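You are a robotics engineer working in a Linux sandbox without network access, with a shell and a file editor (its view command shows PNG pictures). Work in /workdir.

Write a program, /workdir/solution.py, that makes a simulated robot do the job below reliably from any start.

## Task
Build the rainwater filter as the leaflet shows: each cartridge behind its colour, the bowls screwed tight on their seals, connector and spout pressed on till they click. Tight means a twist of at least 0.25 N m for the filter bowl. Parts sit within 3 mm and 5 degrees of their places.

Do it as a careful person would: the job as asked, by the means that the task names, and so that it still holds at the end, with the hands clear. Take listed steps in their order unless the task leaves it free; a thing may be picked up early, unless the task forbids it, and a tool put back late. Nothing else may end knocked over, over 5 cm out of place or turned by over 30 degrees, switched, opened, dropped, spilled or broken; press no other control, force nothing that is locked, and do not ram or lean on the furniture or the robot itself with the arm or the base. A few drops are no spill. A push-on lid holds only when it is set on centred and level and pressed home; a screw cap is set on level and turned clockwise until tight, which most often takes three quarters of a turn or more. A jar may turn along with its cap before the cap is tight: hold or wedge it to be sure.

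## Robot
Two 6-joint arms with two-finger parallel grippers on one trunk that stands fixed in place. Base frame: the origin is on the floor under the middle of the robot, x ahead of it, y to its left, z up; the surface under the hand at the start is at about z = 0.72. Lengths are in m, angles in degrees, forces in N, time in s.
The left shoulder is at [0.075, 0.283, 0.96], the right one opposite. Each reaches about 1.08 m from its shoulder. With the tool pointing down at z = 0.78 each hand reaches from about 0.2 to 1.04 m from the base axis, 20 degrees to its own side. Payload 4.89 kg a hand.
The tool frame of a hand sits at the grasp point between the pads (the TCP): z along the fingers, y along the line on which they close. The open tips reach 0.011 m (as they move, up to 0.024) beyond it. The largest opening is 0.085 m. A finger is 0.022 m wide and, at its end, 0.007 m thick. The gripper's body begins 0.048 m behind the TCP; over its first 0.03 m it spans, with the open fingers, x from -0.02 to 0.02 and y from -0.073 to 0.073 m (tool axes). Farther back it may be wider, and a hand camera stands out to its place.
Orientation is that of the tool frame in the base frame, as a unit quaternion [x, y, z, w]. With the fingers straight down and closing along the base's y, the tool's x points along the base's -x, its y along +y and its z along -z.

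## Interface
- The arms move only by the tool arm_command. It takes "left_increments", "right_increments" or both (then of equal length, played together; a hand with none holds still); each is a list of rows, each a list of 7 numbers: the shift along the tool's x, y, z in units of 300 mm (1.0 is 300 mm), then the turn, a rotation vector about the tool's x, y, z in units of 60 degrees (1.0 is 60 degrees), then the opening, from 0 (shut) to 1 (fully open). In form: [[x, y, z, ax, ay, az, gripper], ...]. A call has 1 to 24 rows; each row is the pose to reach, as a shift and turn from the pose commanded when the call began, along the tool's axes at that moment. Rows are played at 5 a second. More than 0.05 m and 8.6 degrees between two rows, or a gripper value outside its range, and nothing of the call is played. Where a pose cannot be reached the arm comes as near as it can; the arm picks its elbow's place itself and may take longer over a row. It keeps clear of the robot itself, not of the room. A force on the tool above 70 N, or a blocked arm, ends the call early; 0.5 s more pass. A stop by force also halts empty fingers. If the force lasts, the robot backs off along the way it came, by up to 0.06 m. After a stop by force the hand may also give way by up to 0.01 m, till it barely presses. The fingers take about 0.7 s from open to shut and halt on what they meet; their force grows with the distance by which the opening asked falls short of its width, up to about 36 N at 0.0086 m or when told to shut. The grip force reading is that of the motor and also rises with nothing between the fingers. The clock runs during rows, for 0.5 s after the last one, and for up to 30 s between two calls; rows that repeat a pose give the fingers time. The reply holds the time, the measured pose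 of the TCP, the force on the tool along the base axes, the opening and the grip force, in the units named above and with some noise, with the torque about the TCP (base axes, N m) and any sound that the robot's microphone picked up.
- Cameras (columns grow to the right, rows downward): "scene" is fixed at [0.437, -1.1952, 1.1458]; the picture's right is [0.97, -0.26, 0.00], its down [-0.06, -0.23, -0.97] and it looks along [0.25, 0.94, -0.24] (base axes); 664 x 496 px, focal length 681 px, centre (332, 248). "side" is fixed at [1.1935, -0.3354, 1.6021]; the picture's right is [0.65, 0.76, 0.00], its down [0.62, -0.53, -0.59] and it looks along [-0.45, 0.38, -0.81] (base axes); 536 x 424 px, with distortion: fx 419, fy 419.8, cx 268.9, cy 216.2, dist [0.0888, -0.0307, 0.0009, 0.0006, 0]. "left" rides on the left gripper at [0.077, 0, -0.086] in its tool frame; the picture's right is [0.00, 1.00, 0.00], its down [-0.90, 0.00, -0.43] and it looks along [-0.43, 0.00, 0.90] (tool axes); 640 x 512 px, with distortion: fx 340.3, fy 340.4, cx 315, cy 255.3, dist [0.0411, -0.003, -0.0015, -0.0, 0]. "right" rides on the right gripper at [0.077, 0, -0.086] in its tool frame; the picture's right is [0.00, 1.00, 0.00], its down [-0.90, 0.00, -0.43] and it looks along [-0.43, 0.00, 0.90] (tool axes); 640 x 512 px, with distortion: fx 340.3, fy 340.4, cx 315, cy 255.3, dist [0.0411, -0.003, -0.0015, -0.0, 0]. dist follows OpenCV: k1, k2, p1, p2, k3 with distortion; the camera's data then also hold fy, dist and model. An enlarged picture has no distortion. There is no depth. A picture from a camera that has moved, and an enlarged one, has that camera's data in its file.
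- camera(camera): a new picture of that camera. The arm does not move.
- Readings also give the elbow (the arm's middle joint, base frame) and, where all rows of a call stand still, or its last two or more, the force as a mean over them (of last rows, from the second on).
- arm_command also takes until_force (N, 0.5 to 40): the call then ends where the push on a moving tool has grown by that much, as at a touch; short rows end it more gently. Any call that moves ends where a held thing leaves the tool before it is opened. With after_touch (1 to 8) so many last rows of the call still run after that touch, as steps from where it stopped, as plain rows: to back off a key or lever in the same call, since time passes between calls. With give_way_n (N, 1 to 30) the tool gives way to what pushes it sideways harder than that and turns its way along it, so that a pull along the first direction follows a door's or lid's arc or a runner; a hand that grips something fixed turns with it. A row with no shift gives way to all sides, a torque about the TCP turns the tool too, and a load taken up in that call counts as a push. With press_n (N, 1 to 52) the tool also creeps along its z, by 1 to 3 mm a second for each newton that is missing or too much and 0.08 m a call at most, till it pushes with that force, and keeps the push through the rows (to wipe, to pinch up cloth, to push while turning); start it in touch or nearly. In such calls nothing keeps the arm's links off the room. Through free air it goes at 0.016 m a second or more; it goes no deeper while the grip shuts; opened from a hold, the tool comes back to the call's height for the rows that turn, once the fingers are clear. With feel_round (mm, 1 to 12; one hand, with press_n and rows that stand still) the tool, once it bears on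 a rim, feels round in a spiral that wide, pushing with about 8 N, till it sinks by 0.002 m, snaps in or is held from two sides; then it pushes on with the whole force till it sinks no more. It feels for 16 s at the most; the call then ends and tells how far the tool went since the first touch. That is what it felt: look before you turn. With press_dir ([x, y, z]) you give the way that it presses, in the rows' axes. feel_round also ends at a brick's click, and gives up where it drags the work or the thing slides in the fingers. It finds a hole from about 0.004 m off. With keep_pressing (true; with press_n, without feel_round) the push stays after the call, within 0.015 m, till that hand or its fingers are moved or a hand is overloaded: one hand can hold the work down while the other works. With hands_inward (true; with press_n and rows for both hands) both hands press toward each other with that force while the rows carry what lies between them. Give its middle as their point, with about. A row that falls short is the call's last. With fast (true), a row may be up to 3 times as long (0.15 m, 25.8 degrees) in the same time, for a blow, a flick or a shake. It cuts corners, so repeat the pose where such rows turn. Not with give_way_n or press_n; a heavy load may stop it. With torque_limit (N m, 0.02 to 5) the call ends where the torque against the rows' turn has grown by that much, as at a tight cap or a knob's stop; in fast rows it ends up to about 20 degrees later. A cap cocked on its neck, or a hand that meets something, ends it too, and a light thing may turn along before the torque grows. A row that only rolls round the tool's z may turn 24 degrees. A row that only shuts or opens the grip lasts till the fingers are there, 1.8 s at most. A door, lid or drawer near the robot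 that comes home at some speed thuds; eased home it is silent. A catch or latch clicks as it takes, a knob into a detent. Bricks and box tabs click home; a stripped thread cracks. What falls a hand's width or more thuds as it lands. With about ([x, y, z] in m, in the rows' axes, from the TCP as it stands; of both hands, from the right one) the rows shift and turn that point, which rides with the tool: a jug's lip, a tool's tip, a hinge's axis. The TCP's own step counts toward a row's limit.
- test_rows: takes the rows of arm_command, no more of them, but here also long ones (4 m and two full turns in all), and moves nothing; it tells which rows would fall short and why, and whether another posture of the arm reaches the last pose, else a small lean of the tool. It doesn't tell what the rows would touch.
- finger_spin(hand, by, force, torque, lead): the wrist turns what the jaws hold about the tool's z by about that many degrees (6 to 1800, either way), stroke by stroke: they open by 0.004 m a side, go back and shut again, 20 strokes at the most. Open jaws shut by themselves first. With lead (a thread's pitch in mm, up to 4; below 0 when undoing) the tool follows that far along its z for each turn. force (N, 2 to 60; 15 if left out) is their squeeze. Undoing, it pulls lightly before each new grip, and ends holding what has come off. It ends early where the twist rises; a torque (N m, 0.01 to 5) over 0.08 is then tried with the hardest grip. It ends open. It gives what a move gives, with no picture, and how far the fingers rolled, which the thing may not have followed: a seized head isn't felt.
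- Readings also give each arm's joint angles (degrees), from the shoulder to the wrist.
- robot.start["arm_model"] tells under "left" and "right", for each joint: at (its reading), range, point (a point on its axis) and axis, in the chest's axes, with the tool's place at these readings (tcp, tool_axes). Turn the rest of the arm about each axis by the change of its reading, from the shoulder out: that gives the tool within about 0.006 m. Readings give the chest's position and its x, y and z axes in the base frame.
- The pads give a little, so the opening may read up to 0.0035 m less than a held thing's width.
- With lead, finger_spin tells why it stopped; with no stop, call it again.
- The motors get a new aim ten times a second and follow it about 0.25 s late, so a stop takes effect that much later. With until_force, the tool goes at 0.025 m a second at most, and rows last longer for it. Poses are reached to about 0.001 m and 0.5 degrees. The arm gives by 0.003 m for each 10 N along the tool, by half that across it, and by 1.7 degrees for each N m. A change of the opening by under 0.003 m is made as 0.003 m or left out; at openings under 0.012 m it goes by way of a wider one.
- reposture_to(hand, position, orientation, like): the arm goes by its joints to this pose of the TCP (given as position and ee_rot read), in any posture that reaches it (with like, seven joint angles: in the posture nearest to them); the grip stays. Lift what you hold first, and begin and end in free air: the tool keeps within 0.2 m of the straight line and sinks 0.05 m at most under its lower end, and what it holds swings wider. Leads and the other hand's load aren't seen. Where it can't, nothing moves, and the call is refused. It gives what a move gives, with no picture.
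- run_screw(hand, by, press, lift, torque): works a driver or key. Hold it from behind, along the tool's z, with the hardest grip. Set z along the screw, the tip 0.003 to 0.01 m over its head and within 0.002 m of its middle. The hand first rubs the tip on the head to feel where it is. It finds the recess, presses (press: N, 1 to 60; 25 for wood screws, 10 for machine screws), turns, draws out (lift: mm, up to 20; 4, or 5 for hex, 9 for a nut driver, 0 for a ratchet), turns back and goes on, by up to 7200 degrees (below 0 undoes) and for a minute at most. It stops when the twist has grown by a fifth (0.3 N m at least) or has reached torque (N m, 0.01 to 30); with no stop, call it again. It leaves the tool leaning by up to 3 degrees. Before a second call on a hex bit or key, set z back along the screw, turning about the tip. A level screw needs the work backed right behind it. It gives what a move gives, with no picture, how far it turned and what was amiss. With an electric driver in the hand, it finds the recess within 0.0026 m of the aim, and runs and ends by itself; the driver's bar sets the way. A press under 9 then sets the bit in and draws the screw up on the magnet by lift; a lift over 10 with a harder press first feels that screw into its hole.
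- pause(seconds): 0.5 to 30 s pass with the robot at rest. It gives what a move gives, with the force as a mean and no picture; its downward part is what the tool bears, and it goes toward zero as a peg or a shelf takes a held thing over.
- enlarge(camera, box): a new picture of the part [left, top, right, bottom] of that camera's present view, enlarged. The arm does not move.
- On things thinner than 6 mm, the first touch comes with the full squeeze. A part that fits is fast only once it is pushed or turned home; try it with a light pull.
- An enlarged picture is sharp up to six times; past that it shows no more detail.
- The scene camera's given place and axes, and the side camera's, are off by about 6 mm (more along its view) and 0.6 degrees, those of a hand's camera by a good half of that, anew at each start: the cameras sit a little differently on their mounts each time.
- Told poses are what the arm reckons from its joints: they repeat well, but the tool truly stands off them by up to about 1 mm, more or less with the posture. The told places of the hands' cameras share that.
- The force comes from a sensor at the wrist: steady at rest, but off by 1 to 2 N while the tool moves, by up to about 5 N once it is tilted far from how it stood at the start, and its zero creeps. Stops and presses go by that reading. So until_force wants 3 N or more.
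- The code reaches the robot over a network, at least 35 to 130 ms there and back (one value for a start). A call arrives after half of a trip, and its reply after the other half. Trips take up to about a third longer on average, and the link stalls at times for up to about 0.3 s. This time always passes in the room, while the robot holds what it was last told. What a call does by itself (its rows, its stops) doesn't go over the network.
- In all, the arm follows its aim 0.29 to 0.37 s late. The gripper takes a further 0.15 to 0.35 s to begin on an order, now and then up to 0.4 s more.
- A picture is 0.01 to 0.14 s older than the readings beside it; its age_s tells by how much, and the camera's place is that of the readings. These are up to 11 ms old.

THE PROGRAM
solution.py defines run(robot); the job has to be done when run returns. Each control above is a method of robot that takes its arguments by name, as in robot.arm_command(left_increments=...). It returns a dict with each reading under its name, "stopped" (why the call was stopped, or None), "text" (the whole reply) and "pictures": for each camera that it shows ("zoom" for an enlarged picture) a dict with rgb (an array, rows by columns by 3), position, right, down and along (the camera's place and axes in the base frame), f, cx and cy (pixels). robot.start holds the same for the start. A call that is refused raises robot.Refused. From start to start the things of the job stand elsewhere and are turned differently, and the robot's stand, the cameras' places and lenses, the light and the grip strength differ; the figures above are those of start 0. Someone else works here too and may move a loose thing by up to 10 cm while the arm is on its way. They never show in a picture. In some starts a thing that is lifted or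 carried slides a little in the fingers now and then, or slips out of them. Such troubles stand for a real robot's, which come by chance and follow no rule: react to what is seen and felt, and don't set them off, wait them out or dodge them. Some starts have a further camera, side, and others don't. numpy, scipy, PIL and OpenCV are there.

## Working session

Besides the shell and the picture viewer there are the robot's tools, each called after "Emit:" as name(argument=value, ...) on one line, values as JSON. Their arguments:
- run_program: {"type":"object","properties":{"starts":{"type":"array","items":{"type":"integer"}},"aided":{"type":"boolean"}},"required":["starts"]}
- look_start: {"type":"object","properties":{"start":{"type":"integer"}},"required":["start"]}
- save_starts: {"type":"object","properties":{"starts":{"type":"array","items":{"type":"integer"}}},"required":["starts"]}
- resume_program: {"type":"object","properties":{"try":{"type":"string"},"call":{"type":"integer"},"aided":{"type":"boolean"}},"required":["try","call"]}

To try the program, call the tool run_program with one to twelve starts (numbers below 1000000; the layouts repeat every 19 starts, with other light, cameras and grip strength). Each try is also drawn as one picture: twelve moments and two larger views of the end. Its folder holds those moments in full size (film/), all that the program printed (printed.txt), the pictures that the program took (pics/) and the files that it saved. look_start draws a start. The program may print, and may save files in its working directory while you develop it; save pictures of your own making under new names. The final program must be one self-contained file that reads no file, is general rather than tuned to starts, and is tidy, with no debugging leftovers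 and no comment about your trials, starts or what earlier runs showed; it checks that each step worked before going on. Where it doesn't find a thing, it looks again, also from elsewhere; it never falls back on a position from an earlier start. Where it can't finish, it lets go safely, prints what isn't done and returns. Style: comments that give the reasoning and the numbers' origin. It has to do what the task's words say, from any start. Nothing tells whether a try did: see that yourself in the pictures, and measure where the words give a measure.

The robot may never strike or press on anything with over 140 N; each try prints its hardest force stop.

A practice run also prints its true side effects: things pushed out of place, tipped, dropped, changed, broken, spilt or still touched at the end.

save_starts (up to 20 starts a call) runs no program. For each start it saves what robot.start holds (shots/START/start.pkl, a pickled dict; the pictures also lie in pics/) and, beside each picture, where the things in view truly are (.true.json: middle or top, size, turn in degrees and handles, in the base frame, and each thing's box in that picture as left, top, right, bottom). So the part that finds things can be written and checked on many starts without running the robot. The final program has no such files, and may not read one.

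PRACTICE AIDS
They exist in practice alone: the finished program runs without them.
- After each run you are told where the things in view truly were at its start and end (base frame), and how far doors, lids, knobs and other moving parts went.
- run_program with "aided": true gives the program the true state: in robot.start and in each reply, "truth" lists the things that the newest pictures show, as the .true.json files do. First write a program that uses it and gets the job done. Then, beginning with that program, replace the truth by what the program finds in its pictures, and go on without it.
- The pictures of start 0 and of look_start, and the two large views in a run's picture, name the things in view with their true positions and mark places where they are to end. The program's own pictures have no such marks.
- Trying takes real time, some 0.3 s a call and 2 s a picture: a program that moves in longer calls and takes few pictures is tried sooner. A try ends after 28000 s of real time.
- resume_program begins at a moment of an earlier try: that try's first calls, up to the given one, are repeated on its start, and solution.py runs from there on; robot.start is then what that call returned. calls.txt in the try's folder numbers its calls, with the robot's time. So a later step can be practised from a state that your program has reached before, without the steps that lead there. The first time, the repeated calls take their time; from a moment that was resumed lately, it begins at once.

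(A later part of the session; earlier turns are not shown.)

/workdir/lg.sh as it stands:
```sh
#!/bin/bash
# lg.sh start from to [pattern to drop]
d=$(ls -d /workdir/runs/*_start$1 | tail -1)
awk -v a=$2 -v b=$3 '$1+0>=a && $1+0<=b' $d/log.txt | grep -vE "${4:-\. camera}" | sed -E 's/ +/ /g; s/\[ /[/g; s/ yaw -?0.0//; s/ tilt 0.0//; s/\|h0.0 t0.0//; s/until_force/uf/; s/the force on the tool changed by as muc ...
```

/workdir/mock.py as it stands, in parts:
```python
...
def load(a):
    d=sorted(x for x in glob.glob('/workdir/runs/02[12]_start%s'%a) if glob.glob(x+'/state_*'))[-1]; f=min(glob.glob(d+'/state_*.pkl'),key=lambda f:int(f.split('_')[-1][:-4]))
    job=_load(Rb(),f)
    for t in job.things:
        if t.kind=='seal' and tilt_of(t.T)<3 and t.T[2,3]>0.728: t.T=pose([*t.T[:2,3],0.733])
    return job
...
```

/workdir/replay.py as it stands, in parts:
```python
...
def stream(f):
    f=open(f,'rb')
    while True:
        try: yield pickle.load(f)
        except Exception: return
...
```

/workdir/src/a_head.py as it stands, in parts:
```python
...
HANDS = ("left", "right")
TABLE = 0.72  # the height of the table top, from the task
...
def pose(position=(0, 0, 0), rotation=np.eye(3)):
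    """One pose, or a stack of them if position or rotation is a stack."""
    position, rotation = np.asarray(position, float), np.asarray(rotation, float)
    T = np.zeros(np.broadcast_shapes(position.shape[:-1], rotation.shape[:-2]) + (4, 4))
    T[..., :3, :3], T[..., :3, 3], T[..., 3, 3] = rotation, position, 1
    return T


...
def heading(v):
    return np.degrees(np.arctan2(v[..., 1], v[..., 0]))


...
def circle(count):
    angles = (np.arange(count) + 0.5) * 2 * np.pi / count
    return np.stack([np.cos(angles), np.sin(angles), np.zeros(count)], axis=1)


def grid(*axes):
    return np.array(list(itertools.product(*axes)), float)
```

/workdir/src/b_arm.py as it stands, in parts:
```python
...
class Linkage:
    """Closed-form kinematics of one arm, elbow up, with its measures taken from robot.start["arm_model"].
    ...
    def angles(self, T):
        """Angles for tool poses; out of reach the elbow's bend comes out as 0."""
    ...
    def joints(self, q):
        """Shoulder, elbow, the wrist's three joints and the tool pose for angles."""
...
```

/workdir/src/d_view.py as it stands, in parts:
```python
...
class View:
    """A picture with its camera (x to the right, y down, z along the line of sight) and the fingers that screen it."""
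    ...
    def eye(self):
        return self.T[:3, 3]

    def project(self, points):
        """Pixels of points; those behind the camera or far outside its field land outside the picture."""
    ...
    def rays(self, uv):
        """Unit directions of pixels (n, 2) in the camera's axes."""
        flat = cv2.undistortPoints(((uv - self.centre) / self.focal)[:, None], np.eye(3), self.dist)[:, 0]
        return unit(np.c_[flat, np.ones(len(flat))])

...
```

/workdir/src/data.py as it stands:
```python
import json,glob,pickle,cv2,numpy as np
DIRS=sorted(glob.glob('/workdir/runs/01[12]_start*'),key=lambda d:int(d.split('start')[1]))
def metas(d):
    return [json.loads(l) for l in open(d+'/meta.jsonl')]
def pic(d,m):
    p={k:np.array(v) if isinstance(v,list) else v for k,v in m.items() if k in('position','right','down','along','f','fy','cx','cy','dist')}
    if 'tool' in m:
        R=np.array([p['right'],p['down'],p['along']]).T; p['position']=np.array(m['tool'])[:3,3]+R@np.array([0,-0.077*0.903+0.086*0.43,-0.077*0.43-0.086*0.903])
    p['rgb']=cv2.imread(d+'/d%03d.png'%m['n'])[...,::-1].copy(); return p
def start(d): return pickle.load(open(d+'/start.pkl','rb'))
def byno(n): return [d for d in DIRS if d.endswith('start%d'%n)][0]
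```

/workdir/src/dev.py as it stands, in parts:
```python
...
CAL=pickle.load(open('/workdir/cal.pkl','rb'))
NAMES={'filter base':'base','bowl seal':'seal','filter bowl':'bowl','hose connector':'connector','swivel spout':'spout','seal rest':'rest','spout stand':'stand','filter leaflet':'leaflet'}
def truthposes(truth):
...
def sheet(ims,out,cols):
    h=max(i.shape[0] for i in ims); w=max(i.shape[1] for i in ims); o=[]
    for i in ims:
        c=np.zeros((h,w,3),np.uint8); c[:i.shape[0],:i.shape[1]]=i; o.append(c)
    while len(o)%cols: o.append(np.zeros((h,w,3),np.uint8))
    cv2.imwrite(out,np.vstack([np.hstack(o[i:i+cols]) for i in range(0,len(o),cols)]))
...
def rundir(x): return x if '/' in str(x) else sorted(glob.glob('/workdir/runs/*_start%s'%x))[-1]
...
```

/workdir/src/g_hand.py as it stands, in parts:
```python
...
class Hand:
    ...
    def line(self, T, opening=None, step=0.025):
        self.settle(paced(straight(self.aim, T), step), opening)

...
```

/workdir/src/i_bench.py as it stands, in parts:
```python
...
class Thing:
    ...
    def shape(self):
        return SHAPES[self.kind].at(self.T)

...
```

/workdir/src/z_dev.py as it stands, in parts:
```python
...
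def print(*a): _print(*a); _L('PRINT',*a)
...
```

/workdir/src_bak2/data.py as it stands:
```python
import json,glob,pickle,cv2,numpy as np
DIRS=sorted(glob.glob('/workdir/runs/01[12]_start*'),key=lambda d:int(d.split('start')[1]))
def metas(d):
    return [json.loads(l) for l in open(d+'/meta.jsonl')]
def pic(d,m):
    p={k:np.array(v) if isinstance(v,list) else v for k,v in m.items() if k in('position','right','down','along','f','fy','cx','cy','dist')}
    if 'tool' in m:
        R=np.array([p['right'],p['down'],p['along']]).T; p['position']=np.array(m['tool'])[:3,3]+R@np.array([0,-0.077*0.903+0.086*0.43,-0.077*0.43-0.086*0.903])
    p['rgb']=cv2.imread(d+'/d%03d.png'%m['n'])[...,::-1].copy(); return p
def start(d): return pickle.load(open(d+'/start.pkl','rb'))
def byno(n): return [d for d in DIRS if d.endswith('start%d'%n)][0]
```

```bash
cd /workdir; grep -n -E "PRINT|STEP|PLAN" runs/025_start197/log.txt | cut -c1-170 | tail -28; n=$(grep -m1 "was blocked" runs/025_start197/log.txt | awk '{print $1}'); W=200 ./lg.sh 197 $((n-14)) $((n+40)) 'camera|enlarge|refine'
```

```text
220:  92   186 ==== STEP black cartridge x 0.09 mem 327
221:  92   186 PLAN black cartridge (749.1 198.0 720.0|h0.0 t0.0) right cost 20 grip (-1.2 -0.7 96.2|h-150.0 t172.0) way set final
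259: 113   221 ==== STEP blue cartridge x 0.0 mem 327
260: 113   221 PLAN blue cartridge (817.8 57.7 720.0|h0.0 t0.0) right cost 19 grip (0.0 0.0 96.3|h-150.0 t180.0) way set final
295: 134   252 ==== STEP white cartridge x -0.09 mem 327
296: 134   252 PLAN white cartridge (869.0 131.6 720.0|h0.0 t0.0) left cost 16 grip (0.0 0.0 96.3|h165.0 t180.0) way set final
331: 156   289 ==== STEP bowl x 0.09 mem 327
332: 156   289 PLAN bowl (668.6 254.9 720.0|h0.0 t0.0) right cost 46 grip (-1.1 -1.1 117.7|h-135.0 t172.0) way screw final
414: 221   419 ==== STEP bowl x 0.0 mem 327
415: 221   419 PLAN bowl (906.4 337.0 720.0|h0.0 t0.0) left cost 67 grip (-3.0 0.0 117.4|h180.0 t164.0) way screw final
419: 224   429 PRINT bowl: stopped in row 13 (left hand): the arm was blocked; the commanded pose is now the measured one
420: 224   429 PLAN bowl (906.4 337.0 720.0|h0.0 t0.0) left cost 52 grip (-3.0 0.0 117.4|h180.0 t164.0) way screw final
422: 225   430 PRINT bowl: stopped in row 3 (left hand): the arm was blocked; the commanded pose is now the measured one
423: 225   430 PLAN bowl (906.4 337.0 720.0|h0.0 t0.0) left cost 52 grip (-3.0 0.0 117.4|h180.0 t164.0) way screw final
508: 294   560 ==== STEP bowl x -0.09 mem 327
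509: 294   560 PLAN bowl (777.3 328.5 720.0|h0.0 t0.0) left cost 26 grip (0.0 0.0 117.8|h180.0 t180.0) way screw final
529: 307   585 PRINT bowl: it slipped out of the fingers
540: 312   592 PLAN bowl (796.5 225.5 720.0|h0.0 t0.0) left cost 11 grip (0.0 0.0 117.8|h180.0 t180.0) way screw final
622: 377   713 ==== STEP connector x -0.156 mem 327
623: 377   713 PLAN connector (826.1 -474.8 720.0|h0.0 t0.0) right cost 22 grip (0.0 0.0 71.1|h165.0 t180.0) way press final
659: 400   756 ==== STEP spout x 0.156 mem 327
660: 400   756 PLAN spout (873.6 -233.5 733.7|h2.4 t94.5) right cost 371 grip (0.0 19.4 75.6|h90.0 t125.0) way slide (923.1 -265.6 732.0|h90.0 t0.0)
698: 424   827 PLAN spout (922.1 -266.0 732.0|h90.4 t0.0) right cost 212 grip (-2.2 0.0 88.0|h180.0 t172.0) way slide (949.8 -139.1 754.8|h-4.9 t0.0)
720: 437   850 PRINT spout: the base is not where it was
775: 465   912 PRINT the base is not to be seen
776: 465   912 PLAN spout (922.1 -266.0 732.0|h90.4 t0.0) right cost 233 grip (-2.2 0.0 94.0|h-0.0 t172.0) way slide (949.8 -139.1 754.8|h-4.9 t0.0)
812: 490   962 PLAN spout (950.0 -139.8 759.0|h-1.1 t0.0) right cost 155 grip (-0.0 -16.7 58.7|h-90.0 t135.0) way twist final
836: 506   992 PRINT the filter is built
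 210 404 . r 1 (887.3 -136.0 872.6|h-99.0 t179.7) w67.9 F [0.5 -0.6 -0.4] 
 211 405 . r 1 (887.3 -136.0 872.6|h-99.0 t179.7) w67.9 F [0.2 -0.4 -0.5] 
 212 407 . r 6 (887.5 -135.9 872.5|h-4.0 t179.5) w67.9 F [0.2 -0.5 -0.8] 
 213 408 . r 3 (888.3 -135.3 872.2|h-4.1 t179.7) w67.9 F [0. -0.4 -0.3] 
 214 410 . r 1 (888.0 -135.4 873.0|h-4.0 t180.0) w56.8 F [0.3 1.2 0. ] Tz0.05 
 215 411 . r 1 (888.0 -135.4 873.0|h-4.0 t180.0) w56.8 F [0.3 1. -0.6] Tz0.04 
 216 412 . r 3 (888.0 -135.3 872.9|h-4.8 t180.0) w56.8 F [0.3 -2. 2. ] Tz0.14 
 217 414 . r 3 (888.0 -135.4 872.9|h-6.2 t180.0) w56.8 F [0.5 0.3 -0.1] Tz0.42 
 218 415 . r 3 (887.9 -135.4 872.9|h-7.5 t179.9) w56.8 F [2.2 -3.1 2.8] Tz0.50 
 219 416 . r 1 (887.9 -135.6 872.9|h-7.5 t179.9) w68.4 F [0.7 -0.7 0.6] 
 220 417 . r 1 (887.9 -135.5 873.0|h-7.5 t179.9) w68.4 F [0.6 -0.9 0.6] 
 221 419 . r 4 (887.6 -135.0 917.9|h-8.3 t179.9) w68.4 F [-0.3 -0.4 0.1] 
 221 419 DONE bowl 1085.7024260570406 err [0.8 1.1 -0.7]
 221 419 ==== STEP bowl x 0.0 mem 327
 221 419 PLAN bowl (906.4 337.0 720.0) left cost 67 grip (-3.0 0.0 117.4|h180.0 t164.0) way screw final
 222 422 . r 13 (682.7 -401.7 1159.6|h-101.3 t174.3) w68.4 F [0.7 0.2 -0.4] 
 223 426 . r 13 (419.8 -451.4 1147.9|h-179.7 t169.9) w68.4 F [0. -0.6 -0.3] 
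 224 429 . l 21 (790.6 397.3 1092.1|h-179.7 t165.7) w71.9 F [0.9 -0.2 -0.7] the left forearm leant on something, up to 53 N | stops so far: 1 | stopped in row 13 (left hand): the arm was blocked
 224 429 PRINT bowl: stopped in row 13 (left hand): the arm was blocked; the commanded pose is now the measured one
 224 429 PLAN bowl (906.4 337.0 720.0) left cost 52 grip (-3.0 0.0 117.4|h180.0 t164.0) way screw final
 225 430 . l 8 (806.0 387.8 1071.9|h-179.7 t165.5) w71.9 F [1. 0.6 -0.3] the left forearm leant on something, up to 28 N | stops so far: 2 | stopped in row 3 (left hand): the arm was blocked
 225 430 PRINT bowl: stopped in row 3 (left hand): the arm was blocked; the commanded pose is now the measured one
 225 430 PLAN bowl (906.4 337.0 720.0) left cost 52 grip (-3.0 0.0 117.4|h180.0 t164.0) way screw final
 226 433 . l 8 (876.1 337.6 932.6|h-179.9 t164.1) w71.9 F [1.1 0.2 0.2] the left forearm leant on something, up to 13 N | stops so far: 2
 228 435 . l 6 (888.8 334.7 880.6|h-179.9 t164.1) w71.9 F [0.8 0.1 0. ] stops so far: 2
 230 436 . l 3 (890.2 334.8 875.7|h179.6 t164.1) w71.9 F [0.7 0. 0.1] stops so far: 2
 231 439 . l 12 {'uf': 4} (901.9 334.4 837.8|h179.6 t164.1) w71.9 F [0.6 -0.2 0.2] stops so far: 2
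 233 442 . l 1 (901.8 334.4 838.1|h179.8 t164.0) w58.0 F [0.8 0.1 2.6] stops so far: 2
 234 442 . l 1 (901.8 334.4 838.1|h179.8 t164.0) w58.0 F [0.8 0. 2.6] stops so far: 2
 235 444 . l 6 (901.7 334.8 877.4|h179.8 t164.0) w58.0 F [0.9 0.2 -1.3] stops so far: 2
 236 449 . l 20 (795.1 -126.4 1006.1|h145.2 t163.9) w58.0 F [0.6 0.1 -1.3] stops so far: 2
 237 449 hold bowl q0.45 w442 moved [0.4 -0. -2.5] (798.0 -128.0 885.5|h-34.5 t0.6) err [1.5 -0.5 -3. ]
 238 451 . l 3 (793.8 -124.4 996.8|h145.3 t163.1) w58.0 F [0.8 -0.3 -0.8] stops so far: 2
 239 456 . l 21 {'uf': 4} (793.9 -124.4 936.5|h145.3 t163.1) w58.0 F [0.8 -0.4 -0.9] stops so far: 2
 240 460 . l 21 {'uf': 4} (794.3 -125.7 882.1|h145.3 t163.0) w58.0 F [0.6 -1.9 -0.2] stops so far: 2 | stopped in row 21 (left hand): TOUCH; the commanded pose now lies on the row's line, as far along
 241 462 . l 1 (794.3 -125.7 882.1|h145.3 t163.0) w63.2 F [0.8 0.1 0.1] stops so far: 2
 242 462 . l 1 (794.3 -125.7 882.1|h145.3 t163.0) w63.2 F [0.8 -0.2 -0.1] stops so far: 2
 243 465 . l 8 (777.9 -113.7 949.3|h145.3 t163.0) w63.2 F [0.9 -0.1 -0.8] stops so far: 2
 244 466 . l 3 (775.4 -113.2 919.1|h143.4 t170.1) w85.3 F [0.5 0. -0.4] stops so far: 2
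 245 466 STROKES right lean 0 (np.int64(-174), np.int64(330))
 246 472 . l 24 (420.4 450.4 1150.1|h-180.0 t170.2) w85.3 F [1. -0.1 -0.2] cpu0.7 stops so far: 2
 247 476 . r 14 (666.3 -353.4 1108.5|h-81.5 t175.5) w68.4 F [-0.6 -0.4 -0.1] Tz-0.04 stops so far: 2
 248 479 . r 14 (796.9 -125.7 927.1|h1.6 t179.7) w68.4 F [0.2 -0.4 -0.7] Tz-0.04 stops so far: 2
 250 483 . r 14 {'uf': 4} (797.2 -125.7 882.0|h1.6 t179.7) w68.4 F [-0.1 0.3 0. ] stops so far: 2
 251 484 . r 1 (797.2 -125.7 882.1|h1.6 t179.7) w68.4 F [-0.4 -0.1 0.1] stops so far: 2
 252 485 . r 1 (797.2 -125.7 882.1|h1.6 t179.7) w68.4 F [-0.4 0. 0.1] stops so far: 2
 253 486 . r 3 (797.2 -125.7 882.1|h1.6 t179.7) w68.4 F [-0.6 0.3 0. ] stops so far: 2
 254 488 . r 1 (797.2 -126.9 882.4|h1.6 t179.8) w57.7 F [1.1 -2.2 1.8] stops so far: 2
 255 489 . r 1 (797.2 -126.9 882.4|h1.6 t179.8) w57.7 F [0.8 -2.3 1.6] stops so far: 2
 256 493 . r 16 {'torque_limit': 0.25} (796.9 -126.4 879.8|h31.0 t179.7) w57.7 F [1.7 -2.2 2.8] stops so far: 2
 257 494 . r 1 (796.3 -125.7 878.6|h31.6 t179.8) w68.7 F [0.2 0. 0.4] stops so far: 2
 258 495 . r 1 (796.4 -125.7 878.7|h31.6 t179.8) w68.7 F [0.1 -0.1 0.3] stops so far: 2
 259 499 . r 16 (796.5 -125.8 878.6|h1.9 t180.0) w68.7 F [-0.6 0.2 -0.3] stops so far: 2
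 260 500 . r 3 (796.5 -125.7 878.7|h1.3 t180.0) w68.7 F [-0.1 -0.3 -0.3] stops so far: 2
 261 502 . r 1 (796.7 -126.8 879.3|h1.3 t179.8) w57.7 F [1.5 -2.6 0. ] stops so far: 2
 262 503 . r 1 (796.7 -126.8 879.3|h1.3 t179.8) w57.7 F [1.4 -2.5 0.1] stops so far: 2
 263 507 . r 16 {'torque_limit': 0.25} (796.5 -126.7 876.6|h31.1 t179.8) w57.7 F [2.5 -2.1 0.2] stops so far: 2
 264 508 . r 1 (797.0 -125.9 876.3|h31.4 t179.9) w68.7 F [-0.4 -0.8 -0.6] stops so far: 2
```

```bash
cd /workdir; cat > /tmp/c1.py <<'E'
exec(open('/workdir/src/dev.py').read())
d=rundir(197); st=pickle.load(open(d+'/start.pkl','rb')); arm=Linkage(st['arm_model']['left'],np.array(st['chest position']))
ims=[]
pts=[]
for n,name,kw,rep in stream(d+'/calls.pkl'):
    if n in(223,224,225,226):
        T=pose(rep['left_position'],Rotation.from_quat(rep['left_ee_rot']).as_matrix()); J=arm.joints(arm.angles(T))[0]
        print(n,rep['left_joint angles'],rep['left_elbow'],'\n',J[1:].round(3).tolist(),arm.angles(T)); pts.append(J)
        if n==224: print(rep['text'][:900]); print(np.array(kw['left_increments'])[:,:3]*300)
for c in st['pictures']:
    if c in HANDS: continue
    v=View(st['pictures'][c]); im=v.rgb[...,::-1].copy()
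    for J,col in zip(pts[1:3],((0,0,255),(0,255,0))):
        uv=v.project(J).astype(int)
        for a,b in zip(uv,uv[1:]): cv2.line(im,tuple(a.tolist()),tuple(b.tolist()),col,2)
    ims.append(im)
sheet(ims,'v/a.png',2)
E
python3 /tmp/c1.py; ls runs/025_start197/film | head -20
```

```text
223 [-30.0, -28.0, 0.0, 112.4, 93.1, 85.0, -29.5] [-0.109, 0.3139, 1.3351] 
 [[-0.113, 0.32, 1.335], [0.225, 0.515, 1.374], [0.292, 0.399, 1.374], [0.378, 0.448, 1.389]] [ 29.98 -28.02 112.41   8.83  -4.92  29.49]
224 [-9.3, 23.9, 0.0, 72.9, 110.9, 88.6, -8.7] [0.2308, 0.4411, 1.3489] 
 [[0.23, 0.448, 1.349], [0.614, 0.511, 1.302], [0.635, 0.379, 1.302], [0.731, 0.394, 1.327]] [ 9.31 23.85 72.99 14.18 -1.57  8.77]
clock: 428.8
left_position: [0.7906, 0.3973, 1.0921]
left_ee_rot: [-0.003, 0.992, 0.006, 0.124]
left_ft_force: [0.9, -0.2, -0.7]
left_torque: [0.05, 0.11, 0.02]
left_width: 0.0719
left_gripper_force: 0.0
left_joint angles: [-9.3, 23.9, 0.0, 72.9, 110.9, 88.6, -8.7]
left_elbow: [0.2308, 0.4411, 1.3489]
right_position: [0.4199, -0.4509, 1.148]
right_ee_rot: [-0.003, 0.996, 0.002, 0.088]
right_ft_force: [0.1, -0.6, 0.1]
right_torque: [0.1, 0.03, -0.02]
right_width: 0.0684
right_gripper_force: 0.1
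right_joint angles: [-30.6, -28.0, 0.0, 112.7, 93.2, 84.6, -30.6]
right_elbow: [-0.1081, -0.3121, 1.3349]
left joints allow a turn about the tool's z of: [160.0, -180.0]
the left forearm leant on something, up to 53 N
chest position: [0.0, 0.0001, 0.96]
chest axes: [[1.0, -0.0001, 0.0001], [0.0001, 1.0, -0.0002], [-0.0001, 0.0002, 1.0]]
stops so far: 1
stopped in row 13 (left hand): the arm was blo
[[ -18.34    3.35   -2.11]
 [ -55.72    8.44   -3.36]
 [ -93.27   11.16   -0.83]
 [-129.96   11.45    5.09]
 [-166.41    9.28   14.28]
 [-201.68    4.71   26.33]
 [-235.44   -2.16   40.93]
 [-267.4   -11.16   57.72]
 [-297.8   -22.29   76.71]
 [-326.4   -35.44   97.68]
 [-352.57  -50.2   120.  ]
 [-376.61  -66.6   143.81]
 [-398.03  -84.14  168.42]
 [-417.49 -103.27  194.53]
 [-426.12 -113.02  207.61]
 [-423.6  -113.03  221.85]
 [-418.56 -113.05  250.33]
 [-413.53 -113.06  278.8 ]
 [-411.06 -113.07  292.76]
 [-411.06 -113.07  292.76]
 [-411.06 -113.07  292.76]]
225 [-8.4, 26.4, 0.0, 72.3, 113.2, 88.3, -7.9] [0.248, 0.441, 1.3408] 
 [[0.247, 0.448, 1.341], [0.63, 0.505, 1.281], [0.65, 0.372, 1.281], [0.746, 0.386, 1.306]] [ 8.44 26.37 72.36 14.38 -1.72  7.87]
226 [-3.9, 41.3, 0.0, 69.8, 127.0, 89.1, -3.6] [0.34, 0.432, 1.279] 
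 [[0.34, 0.439, 1.279], [0.705, 0.464, 1.138], [0.714, 0.33, 1.138], [0.81, 0.337, 1.165]] [ 3.92 41.31 69.8  15.84 -0.94  3.67]
00_0s.png
01_43s.png
02_88s.png
03_138s.png
04_176s.png
05_246s.png
06_312s.png
07_435s.png
08_541s.png
09_744s.png
10_879s.png
11_992s.png
```

View /workdir/v/a.png

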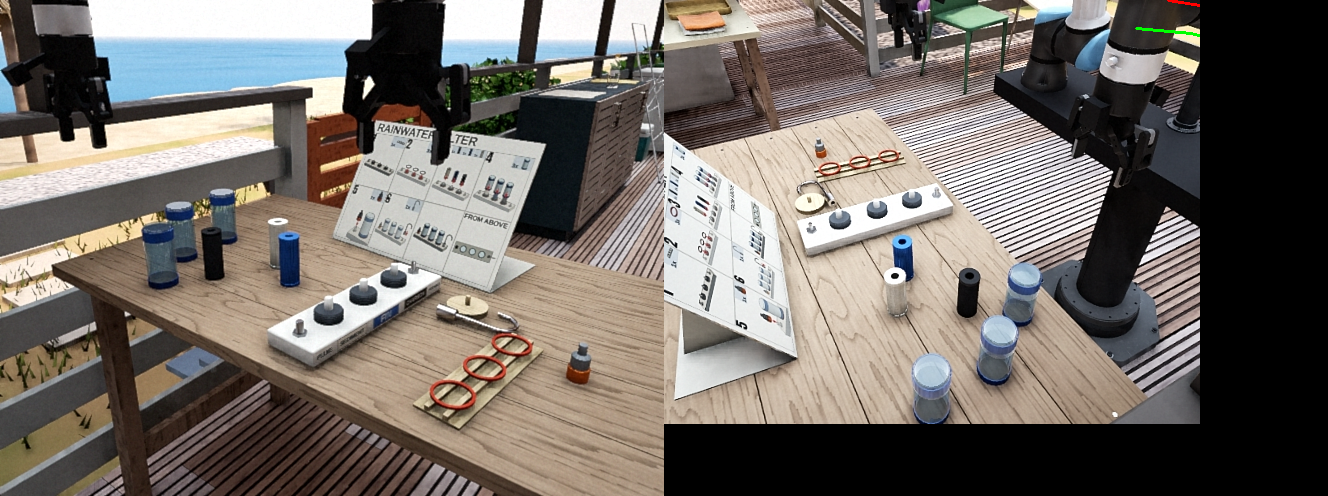

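View /workdir/runs/025_start197/film.png

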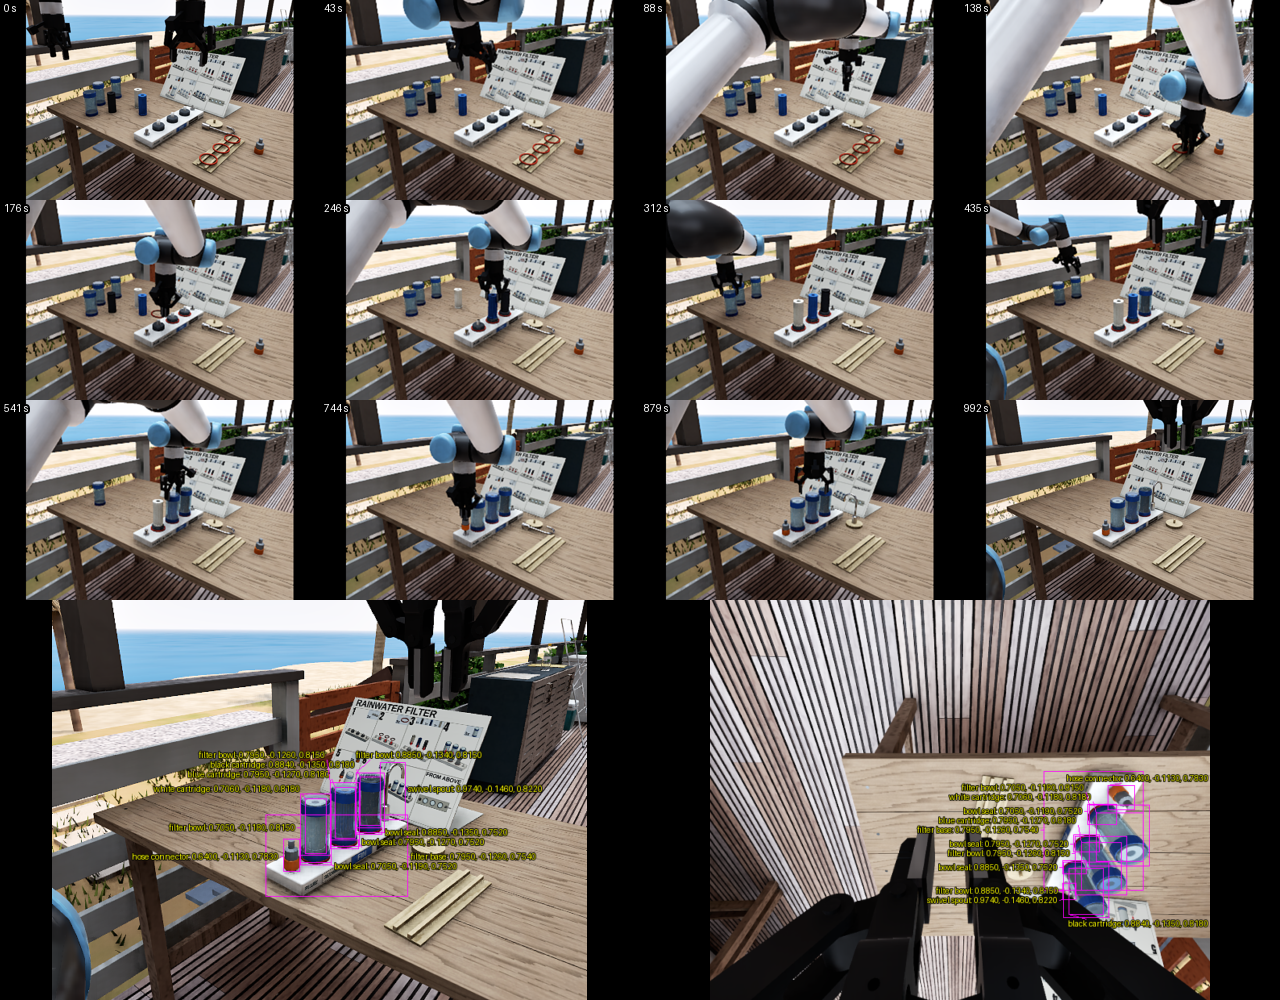

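```bash
cd /workdir; cat > /tmp/c2.py <<'E'
exec(open('/workdir/src/dev.py').read())
ims=[]
for s in range(190,209):
    d=sorted(glob.glob('/workdir/runs/02[12]_start%d'%s))[-1]; st=pickle.load(open(d+'/start.pkl','rb'))
    v=View(st['pictures']['scene']); im=cv2.resize(v.rgb[...,::-1],None,fx=0.48,fy=0.48,interpolation=cv2.INTER_AREA); cv2.putText(im,str(s-190),(3,230),0,0.7,(0,255,255),2); ims.append(im)
    arm=Linkage(st['arm_model']['left'],np.array(st['chest position'])); T=pose(st['left_position'],Rotation.from_quat(st['left_ee_rot']).as_matrix()); J=arm.joints(arm.angles(T))[0]
    B=[t['centre'] for t in st['truth'] if t['name']=='filter bowl']
    print(s-190,'eye',v.eye.round(2),'head %.0f'%heading(v.T[:3,2]),'fore',J[2].round(2),'tcp',T[:3,3].round(2),'bowls',np.array(B)[:,:2].round(2).tolist())
sheet(ims,'v/a.png',5)
E
python3 /tmp/c2.py
```

```text
0 eye [0.28 0.71 1.23] head -53 fore [0.56 0.42 1.32] tcp [0.66 0.28 1.08] bowls [[0.65, 0.35], [0.74, 0.38], [0.92, 0.37]]
1 eye [ 0.05 -1.1   1.19] head 54 fore [0.42 0.44 1.29] tcp [0.53 0.31 1.05] bowls [[0.61, 0.39], [0.78, 0.34], [0.89, 0.34]]
2 eye [ 1.08 -0.35  1.17] head 127 fore [0.19 0.84 1.31] tcp [0.35 0.89 1.07] bowls [[0.26, 0.61], [0.3, 0.7], [0.43, 0.75]]
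3 eye [ 0.49 -0.88  1.18] head 72 fore [0.56 0.51 1.22] tcp [0.68 0.4  0.98] bowls [[0.6, 0.34], [0.73, 0.38], [0.94, 0.36]]
4 eye [ 0.97 -0.82  1.26] head 103 fore [0.18 0.54 1.24] tcp [0.34 0.52 1.  ] bowls [[0.21, 0.59], [0.33, 0.7], [0.39, 0.76]]
5 eye [ 0.21 -0.75  1.14] head 56 fore [0.43 0.48 1.22] tcp [0.56 0.37 0.98] bowls [[0.58, 0.37], [0.7, 0.37], [0.86, 0.41]]
6 eye [0.38 0.78 1.26] head -65 fore [0.46 0.34 1.28] tcp [0.53 0.19 1.04] bowls [[0.65, 0.32], [0.75, 0.31], [0.88, 0.32]]
7 eye [ 0.09 -0.59  1.18] head 37 fore [0.46 0.38 1.26] tcp [0.54 0.24 1.02] bowls [[0.67, 0.25], [0.78, 0.33], [0.9, 0.33]]
8 eye [ 0.29 -1.22  1.23] head 67 fore [0.53 0.51 1.23] tcp [0.66 0.39 0.98] bowls [[0.6, 0.35], [0.75, 0.32], [0.85, 0.38]]
9 eye [ 0.21 -0.7   1.17] head 49 fore [0.5  0.43 1.31] tcp [0.6  0.29 1.07] bowls [[0.63, 0.33], [0.76, 0.35], [0.89, 0.33]]
10 eye [ 0.07 -0.58  1.04] head 38 fore [0.49 0.5  1.28] tcp [0.61 0.39 1.04] bowls [[0.65, 0.38], [0.76, 0.43], [0.96, 0.28]]
11 eye [0.13 0.62 1.17] head -46 fore [0.49 0.43 1.28] tcp [0.59 0.3  1.04] bowls [[0.67, 0.32], [0.75, 0.3], [0.91, 0.34]]
12 eye [ 0.77 -0.47  1.25] head 100 fore [0.17 0.53 1.28] tcp [0.33 0.5  1.04] bowls [[0.22, 0.57], [0.34, 0.66], [0.45, 0.81]]
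13 eye [ 0.14 -0.63  1.13] head 44 fore [0.5  0.36 1.27] tcp [0.58 0.21 1.03] bowls [[0.62, 0.37], [0.73, 0.38], [0.96, 0.3]]
14 eye [0.14 0.71 1.21] head -49 fore [0.52 0.48 1.25] tcp [0.64 0.36 1.01] bowls [[0.62, 0.35], [0.71, 0.4], [0.91, 0.39]]
15 eye [ 0.6  -0.82  1.17] head 80 fore [0.51 0.5  1.25] tcp [0.63 0.38 1.01] bowls [[0.63, 0.37], [0.75, 0.44], [0.82, 0.34]]
16 eye [ 0.41 -0.89  1.21] head 66 fore [0.58 0.44 1.27] tcp [0.68 0.32 1.03] bowls [[0.64, 0.3], [0.78, 0.34], [0.87, 0.32]]
17 eye [-0.14  0.73  1.36] head -37 fore [0.55 0.42 1.27] tcp [0.65 0.29 1.03] bowls [[0.67, 0.34], [0.79, 0.27], [0.99, 0.28]]
18 eye [ 0.2  -0.66  1.06] head 51 fore [0.5  0.46 1.27] tcp [0.61 0.33 1.03] bowls [[0.73, 0.37], [0.82, 0.43], [0.98, 0.31]]
```

View /workdir/v/a.png

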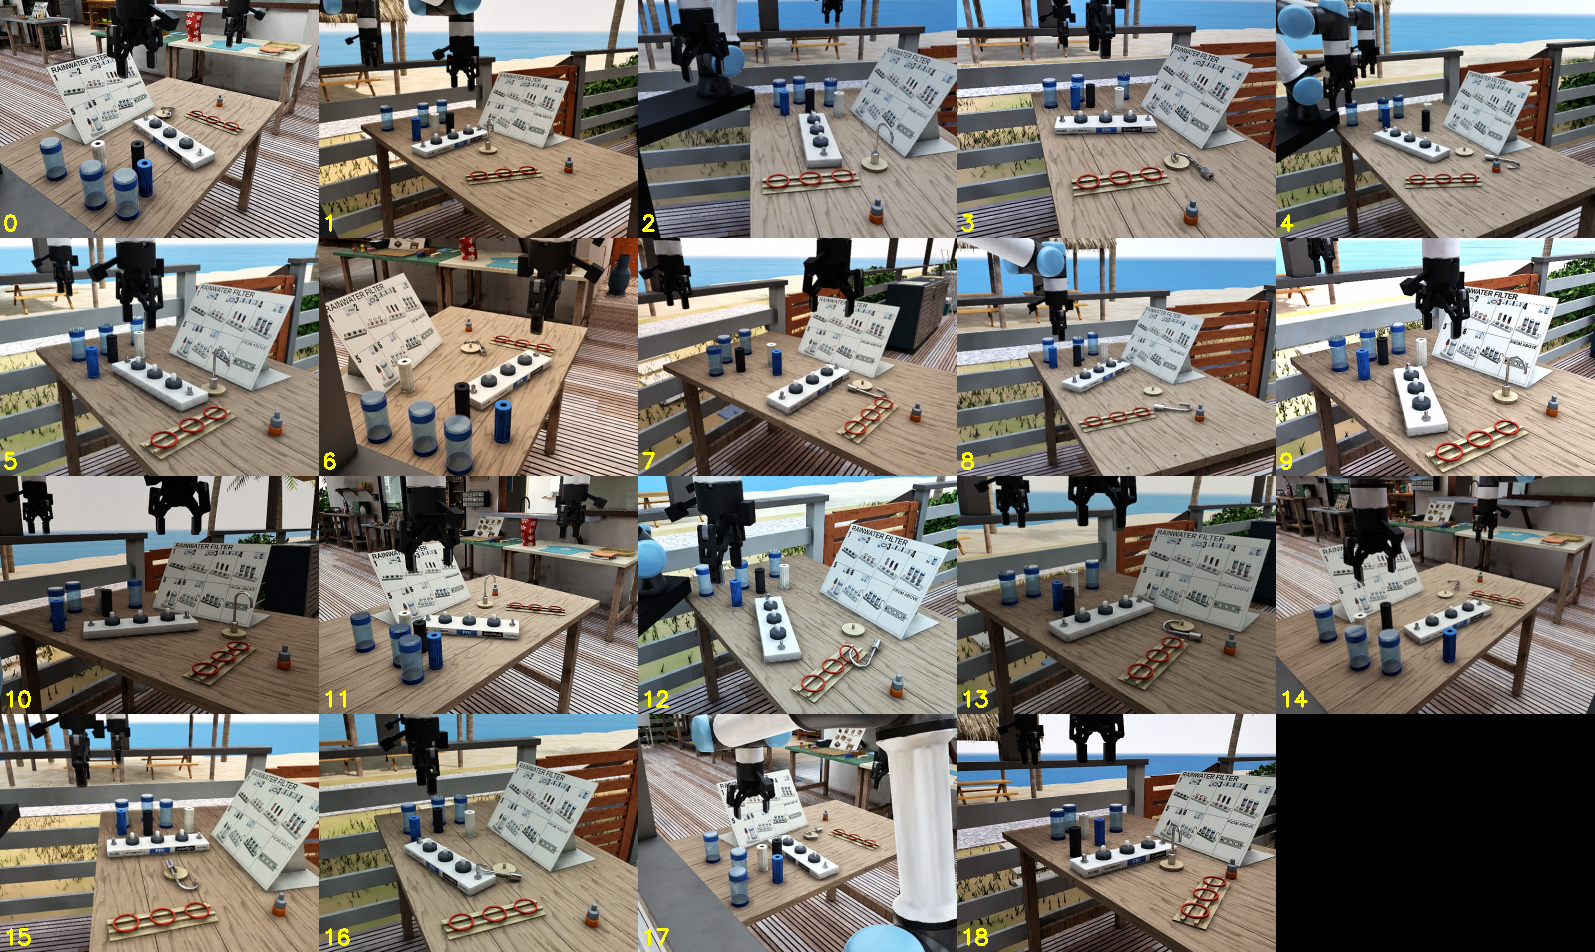

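```bash
cd /workdir; python3 -c "
exec(open('/workdir/src/dev.py').read())
sheet([cv2.imread('runs/025_start197/film/'+f) for f in ('00_0s.png','01_43s.png','07_435s.png','11_992s.png')],'v/a.png',2)
st=pickle.load(open('runs/025_start197/start.pkl','rb')); print({c:(p['position'],p['along']) for c,p in st['pictures'].items()})"
```

```text
{'scene': (array([ 0.09, -0.59,  1.18]), array([ 0.74,  0.56, -0.37])), 'right': (array([ 0.55, -0.28,  1.14]), array([ 0.43,  0.  , -0.9 ])), 'left': (array([0.47, 0.24, 1.11]), array([ 0.43,  0.  , -0.9 ])), 'side': (array([1.06, 0.62, 1.43]), array([-0.36, -0.66, -0.66]))}
```

View /workdir/v/a.png

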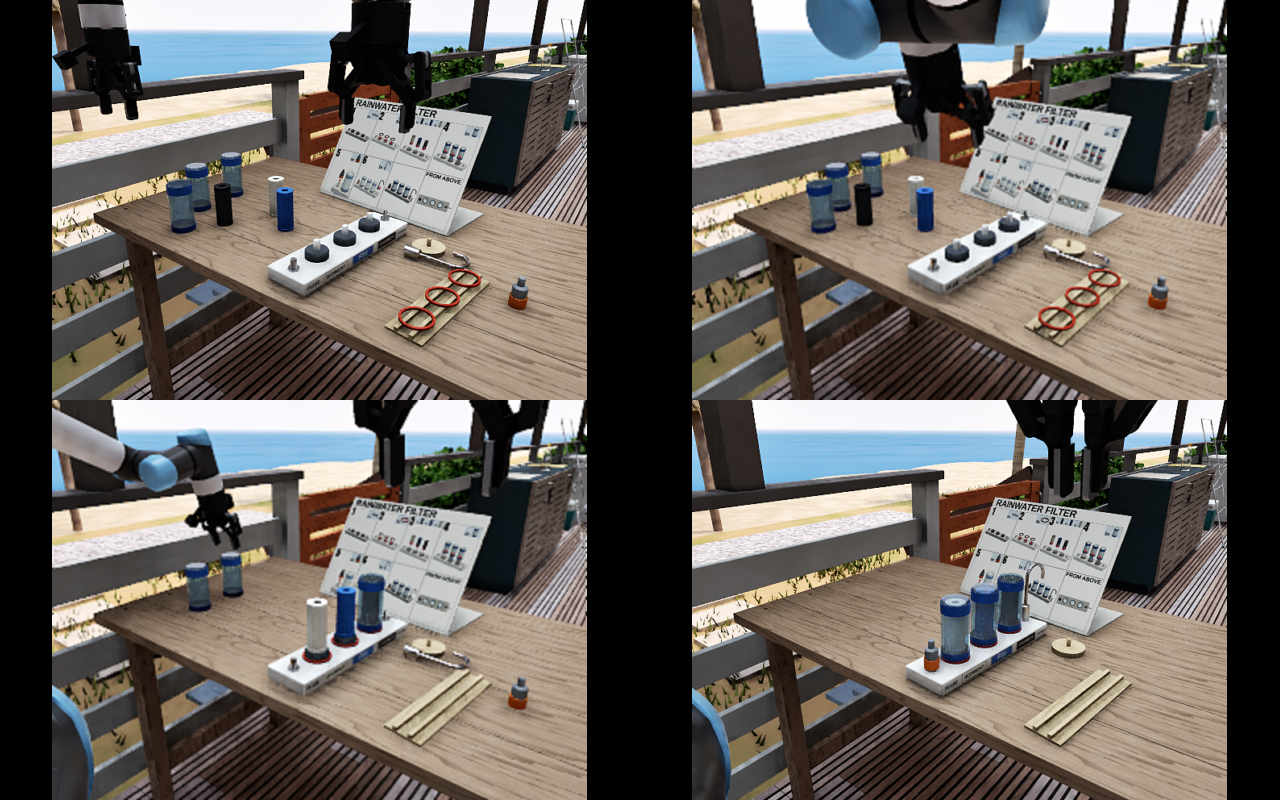

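```bash
cd /workdir; cat > /tmp/c3.py <<'E'
exec(open('/workdir/src/dev.py').read())
ims=[]
for s in range(190,209):
    d=sorted(glob.glob('/workdir/runs/02[12]_start%d'%s))[-1]; st=pickle.load(open(d+'/start.pkl','rb'))
    xs=np.arange(1.3,-0.1,-0.004); ys=np.arange(1.15,-0.1,-0.004); P=np.stack(np.meshgrid(xs,ys,indexing='ij'),-1); P=np.dstack([P,np.full(P.shape[:2],TABLE)])
    acc=[]
    views=[View(p) for c,p in st['pictures'].items() if c!='right']
    v=View(st['pictures']['scene']); uv=v.project(P.reshape(-1,3)).reshape(*P.shape[:2],2).astype(np.float32); im=cv2.remap(v.rgb[...,::-1].copy(),uv[...,0],uv[...,1],cv2.INTER_LINEAR)
    px=lambda p:(int((1.15-p[1])/0.004),int((1.3-p[0])/0.004))
    for g in np.arange(0,1.21,0.2): cv2.line(im,px((g,2)),px((g,-1)),(0,255,255),1) if 0 else None
    for t in st['truth']: cv2.circle(im,px(t['centre']),4,(0,255,0),1)
    cv2.circle(im,px((0.06,0.42)),8,(0,0,255),2)
    for a,b in grid(np.arange(0,1.3,0.1),np.arange(0,1.15,0.1)): cv2.circle(im,px((a,b)),1,(0,255,255),-1)
    cv2.putText(im,str(s-190),(3,20),0,0.7,(0,255,255),2); ims.append(im)
sheet(ims,'v/a.png',5)
d=rundir(197); st=pickle.load(open(d+'/start.pkl','rb')); v=View(st['pictures']['scene'])
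for uv in ((25,112),(91,112),(310,92),(0,122),(55,265)):
    r=(v.rays(np.array([uv],float))@v.T[:3,:3].T)[0]; print(uv,[(v.eye+r*(z-v.eye[2])/r[2]).round(3).tolist() for z in (0.72,1.0,1.02,1.04)])
E
python3 /tmp/c3.py
```

```text
(25, 112) [[1.709, 3.019, 0.72], [0.719, 0.813, 1.0], [0.648, 0.656, 1.02], [0.577, 0.498, 1.04]]
(91, 112) [[1.956, 2.688, 0.72], [0.815, 0.685, 1.0], [0.733, 0.542, 1.02], [0.651, 0.399, 1.04]]
(310, 92) [[3.744, 2.368, 0.72], [1.508, 0.561, 1.0], [1.349, 0.431, 1.02], [1.189, 0.302, 1.04]]
(0, 122) [[1.427, 2.711, 0.72], [0.609, 0.694, 1.0], [0.551, 0.55, 1.02], [0.492, 0.406, 1.04]]
(55, 265) [[0.582, 0.515, 0.72], [0.281, -0.159, 1.0], [0.26, -0.207, 1.02], [0.238, -0.255, 1.04]]
```

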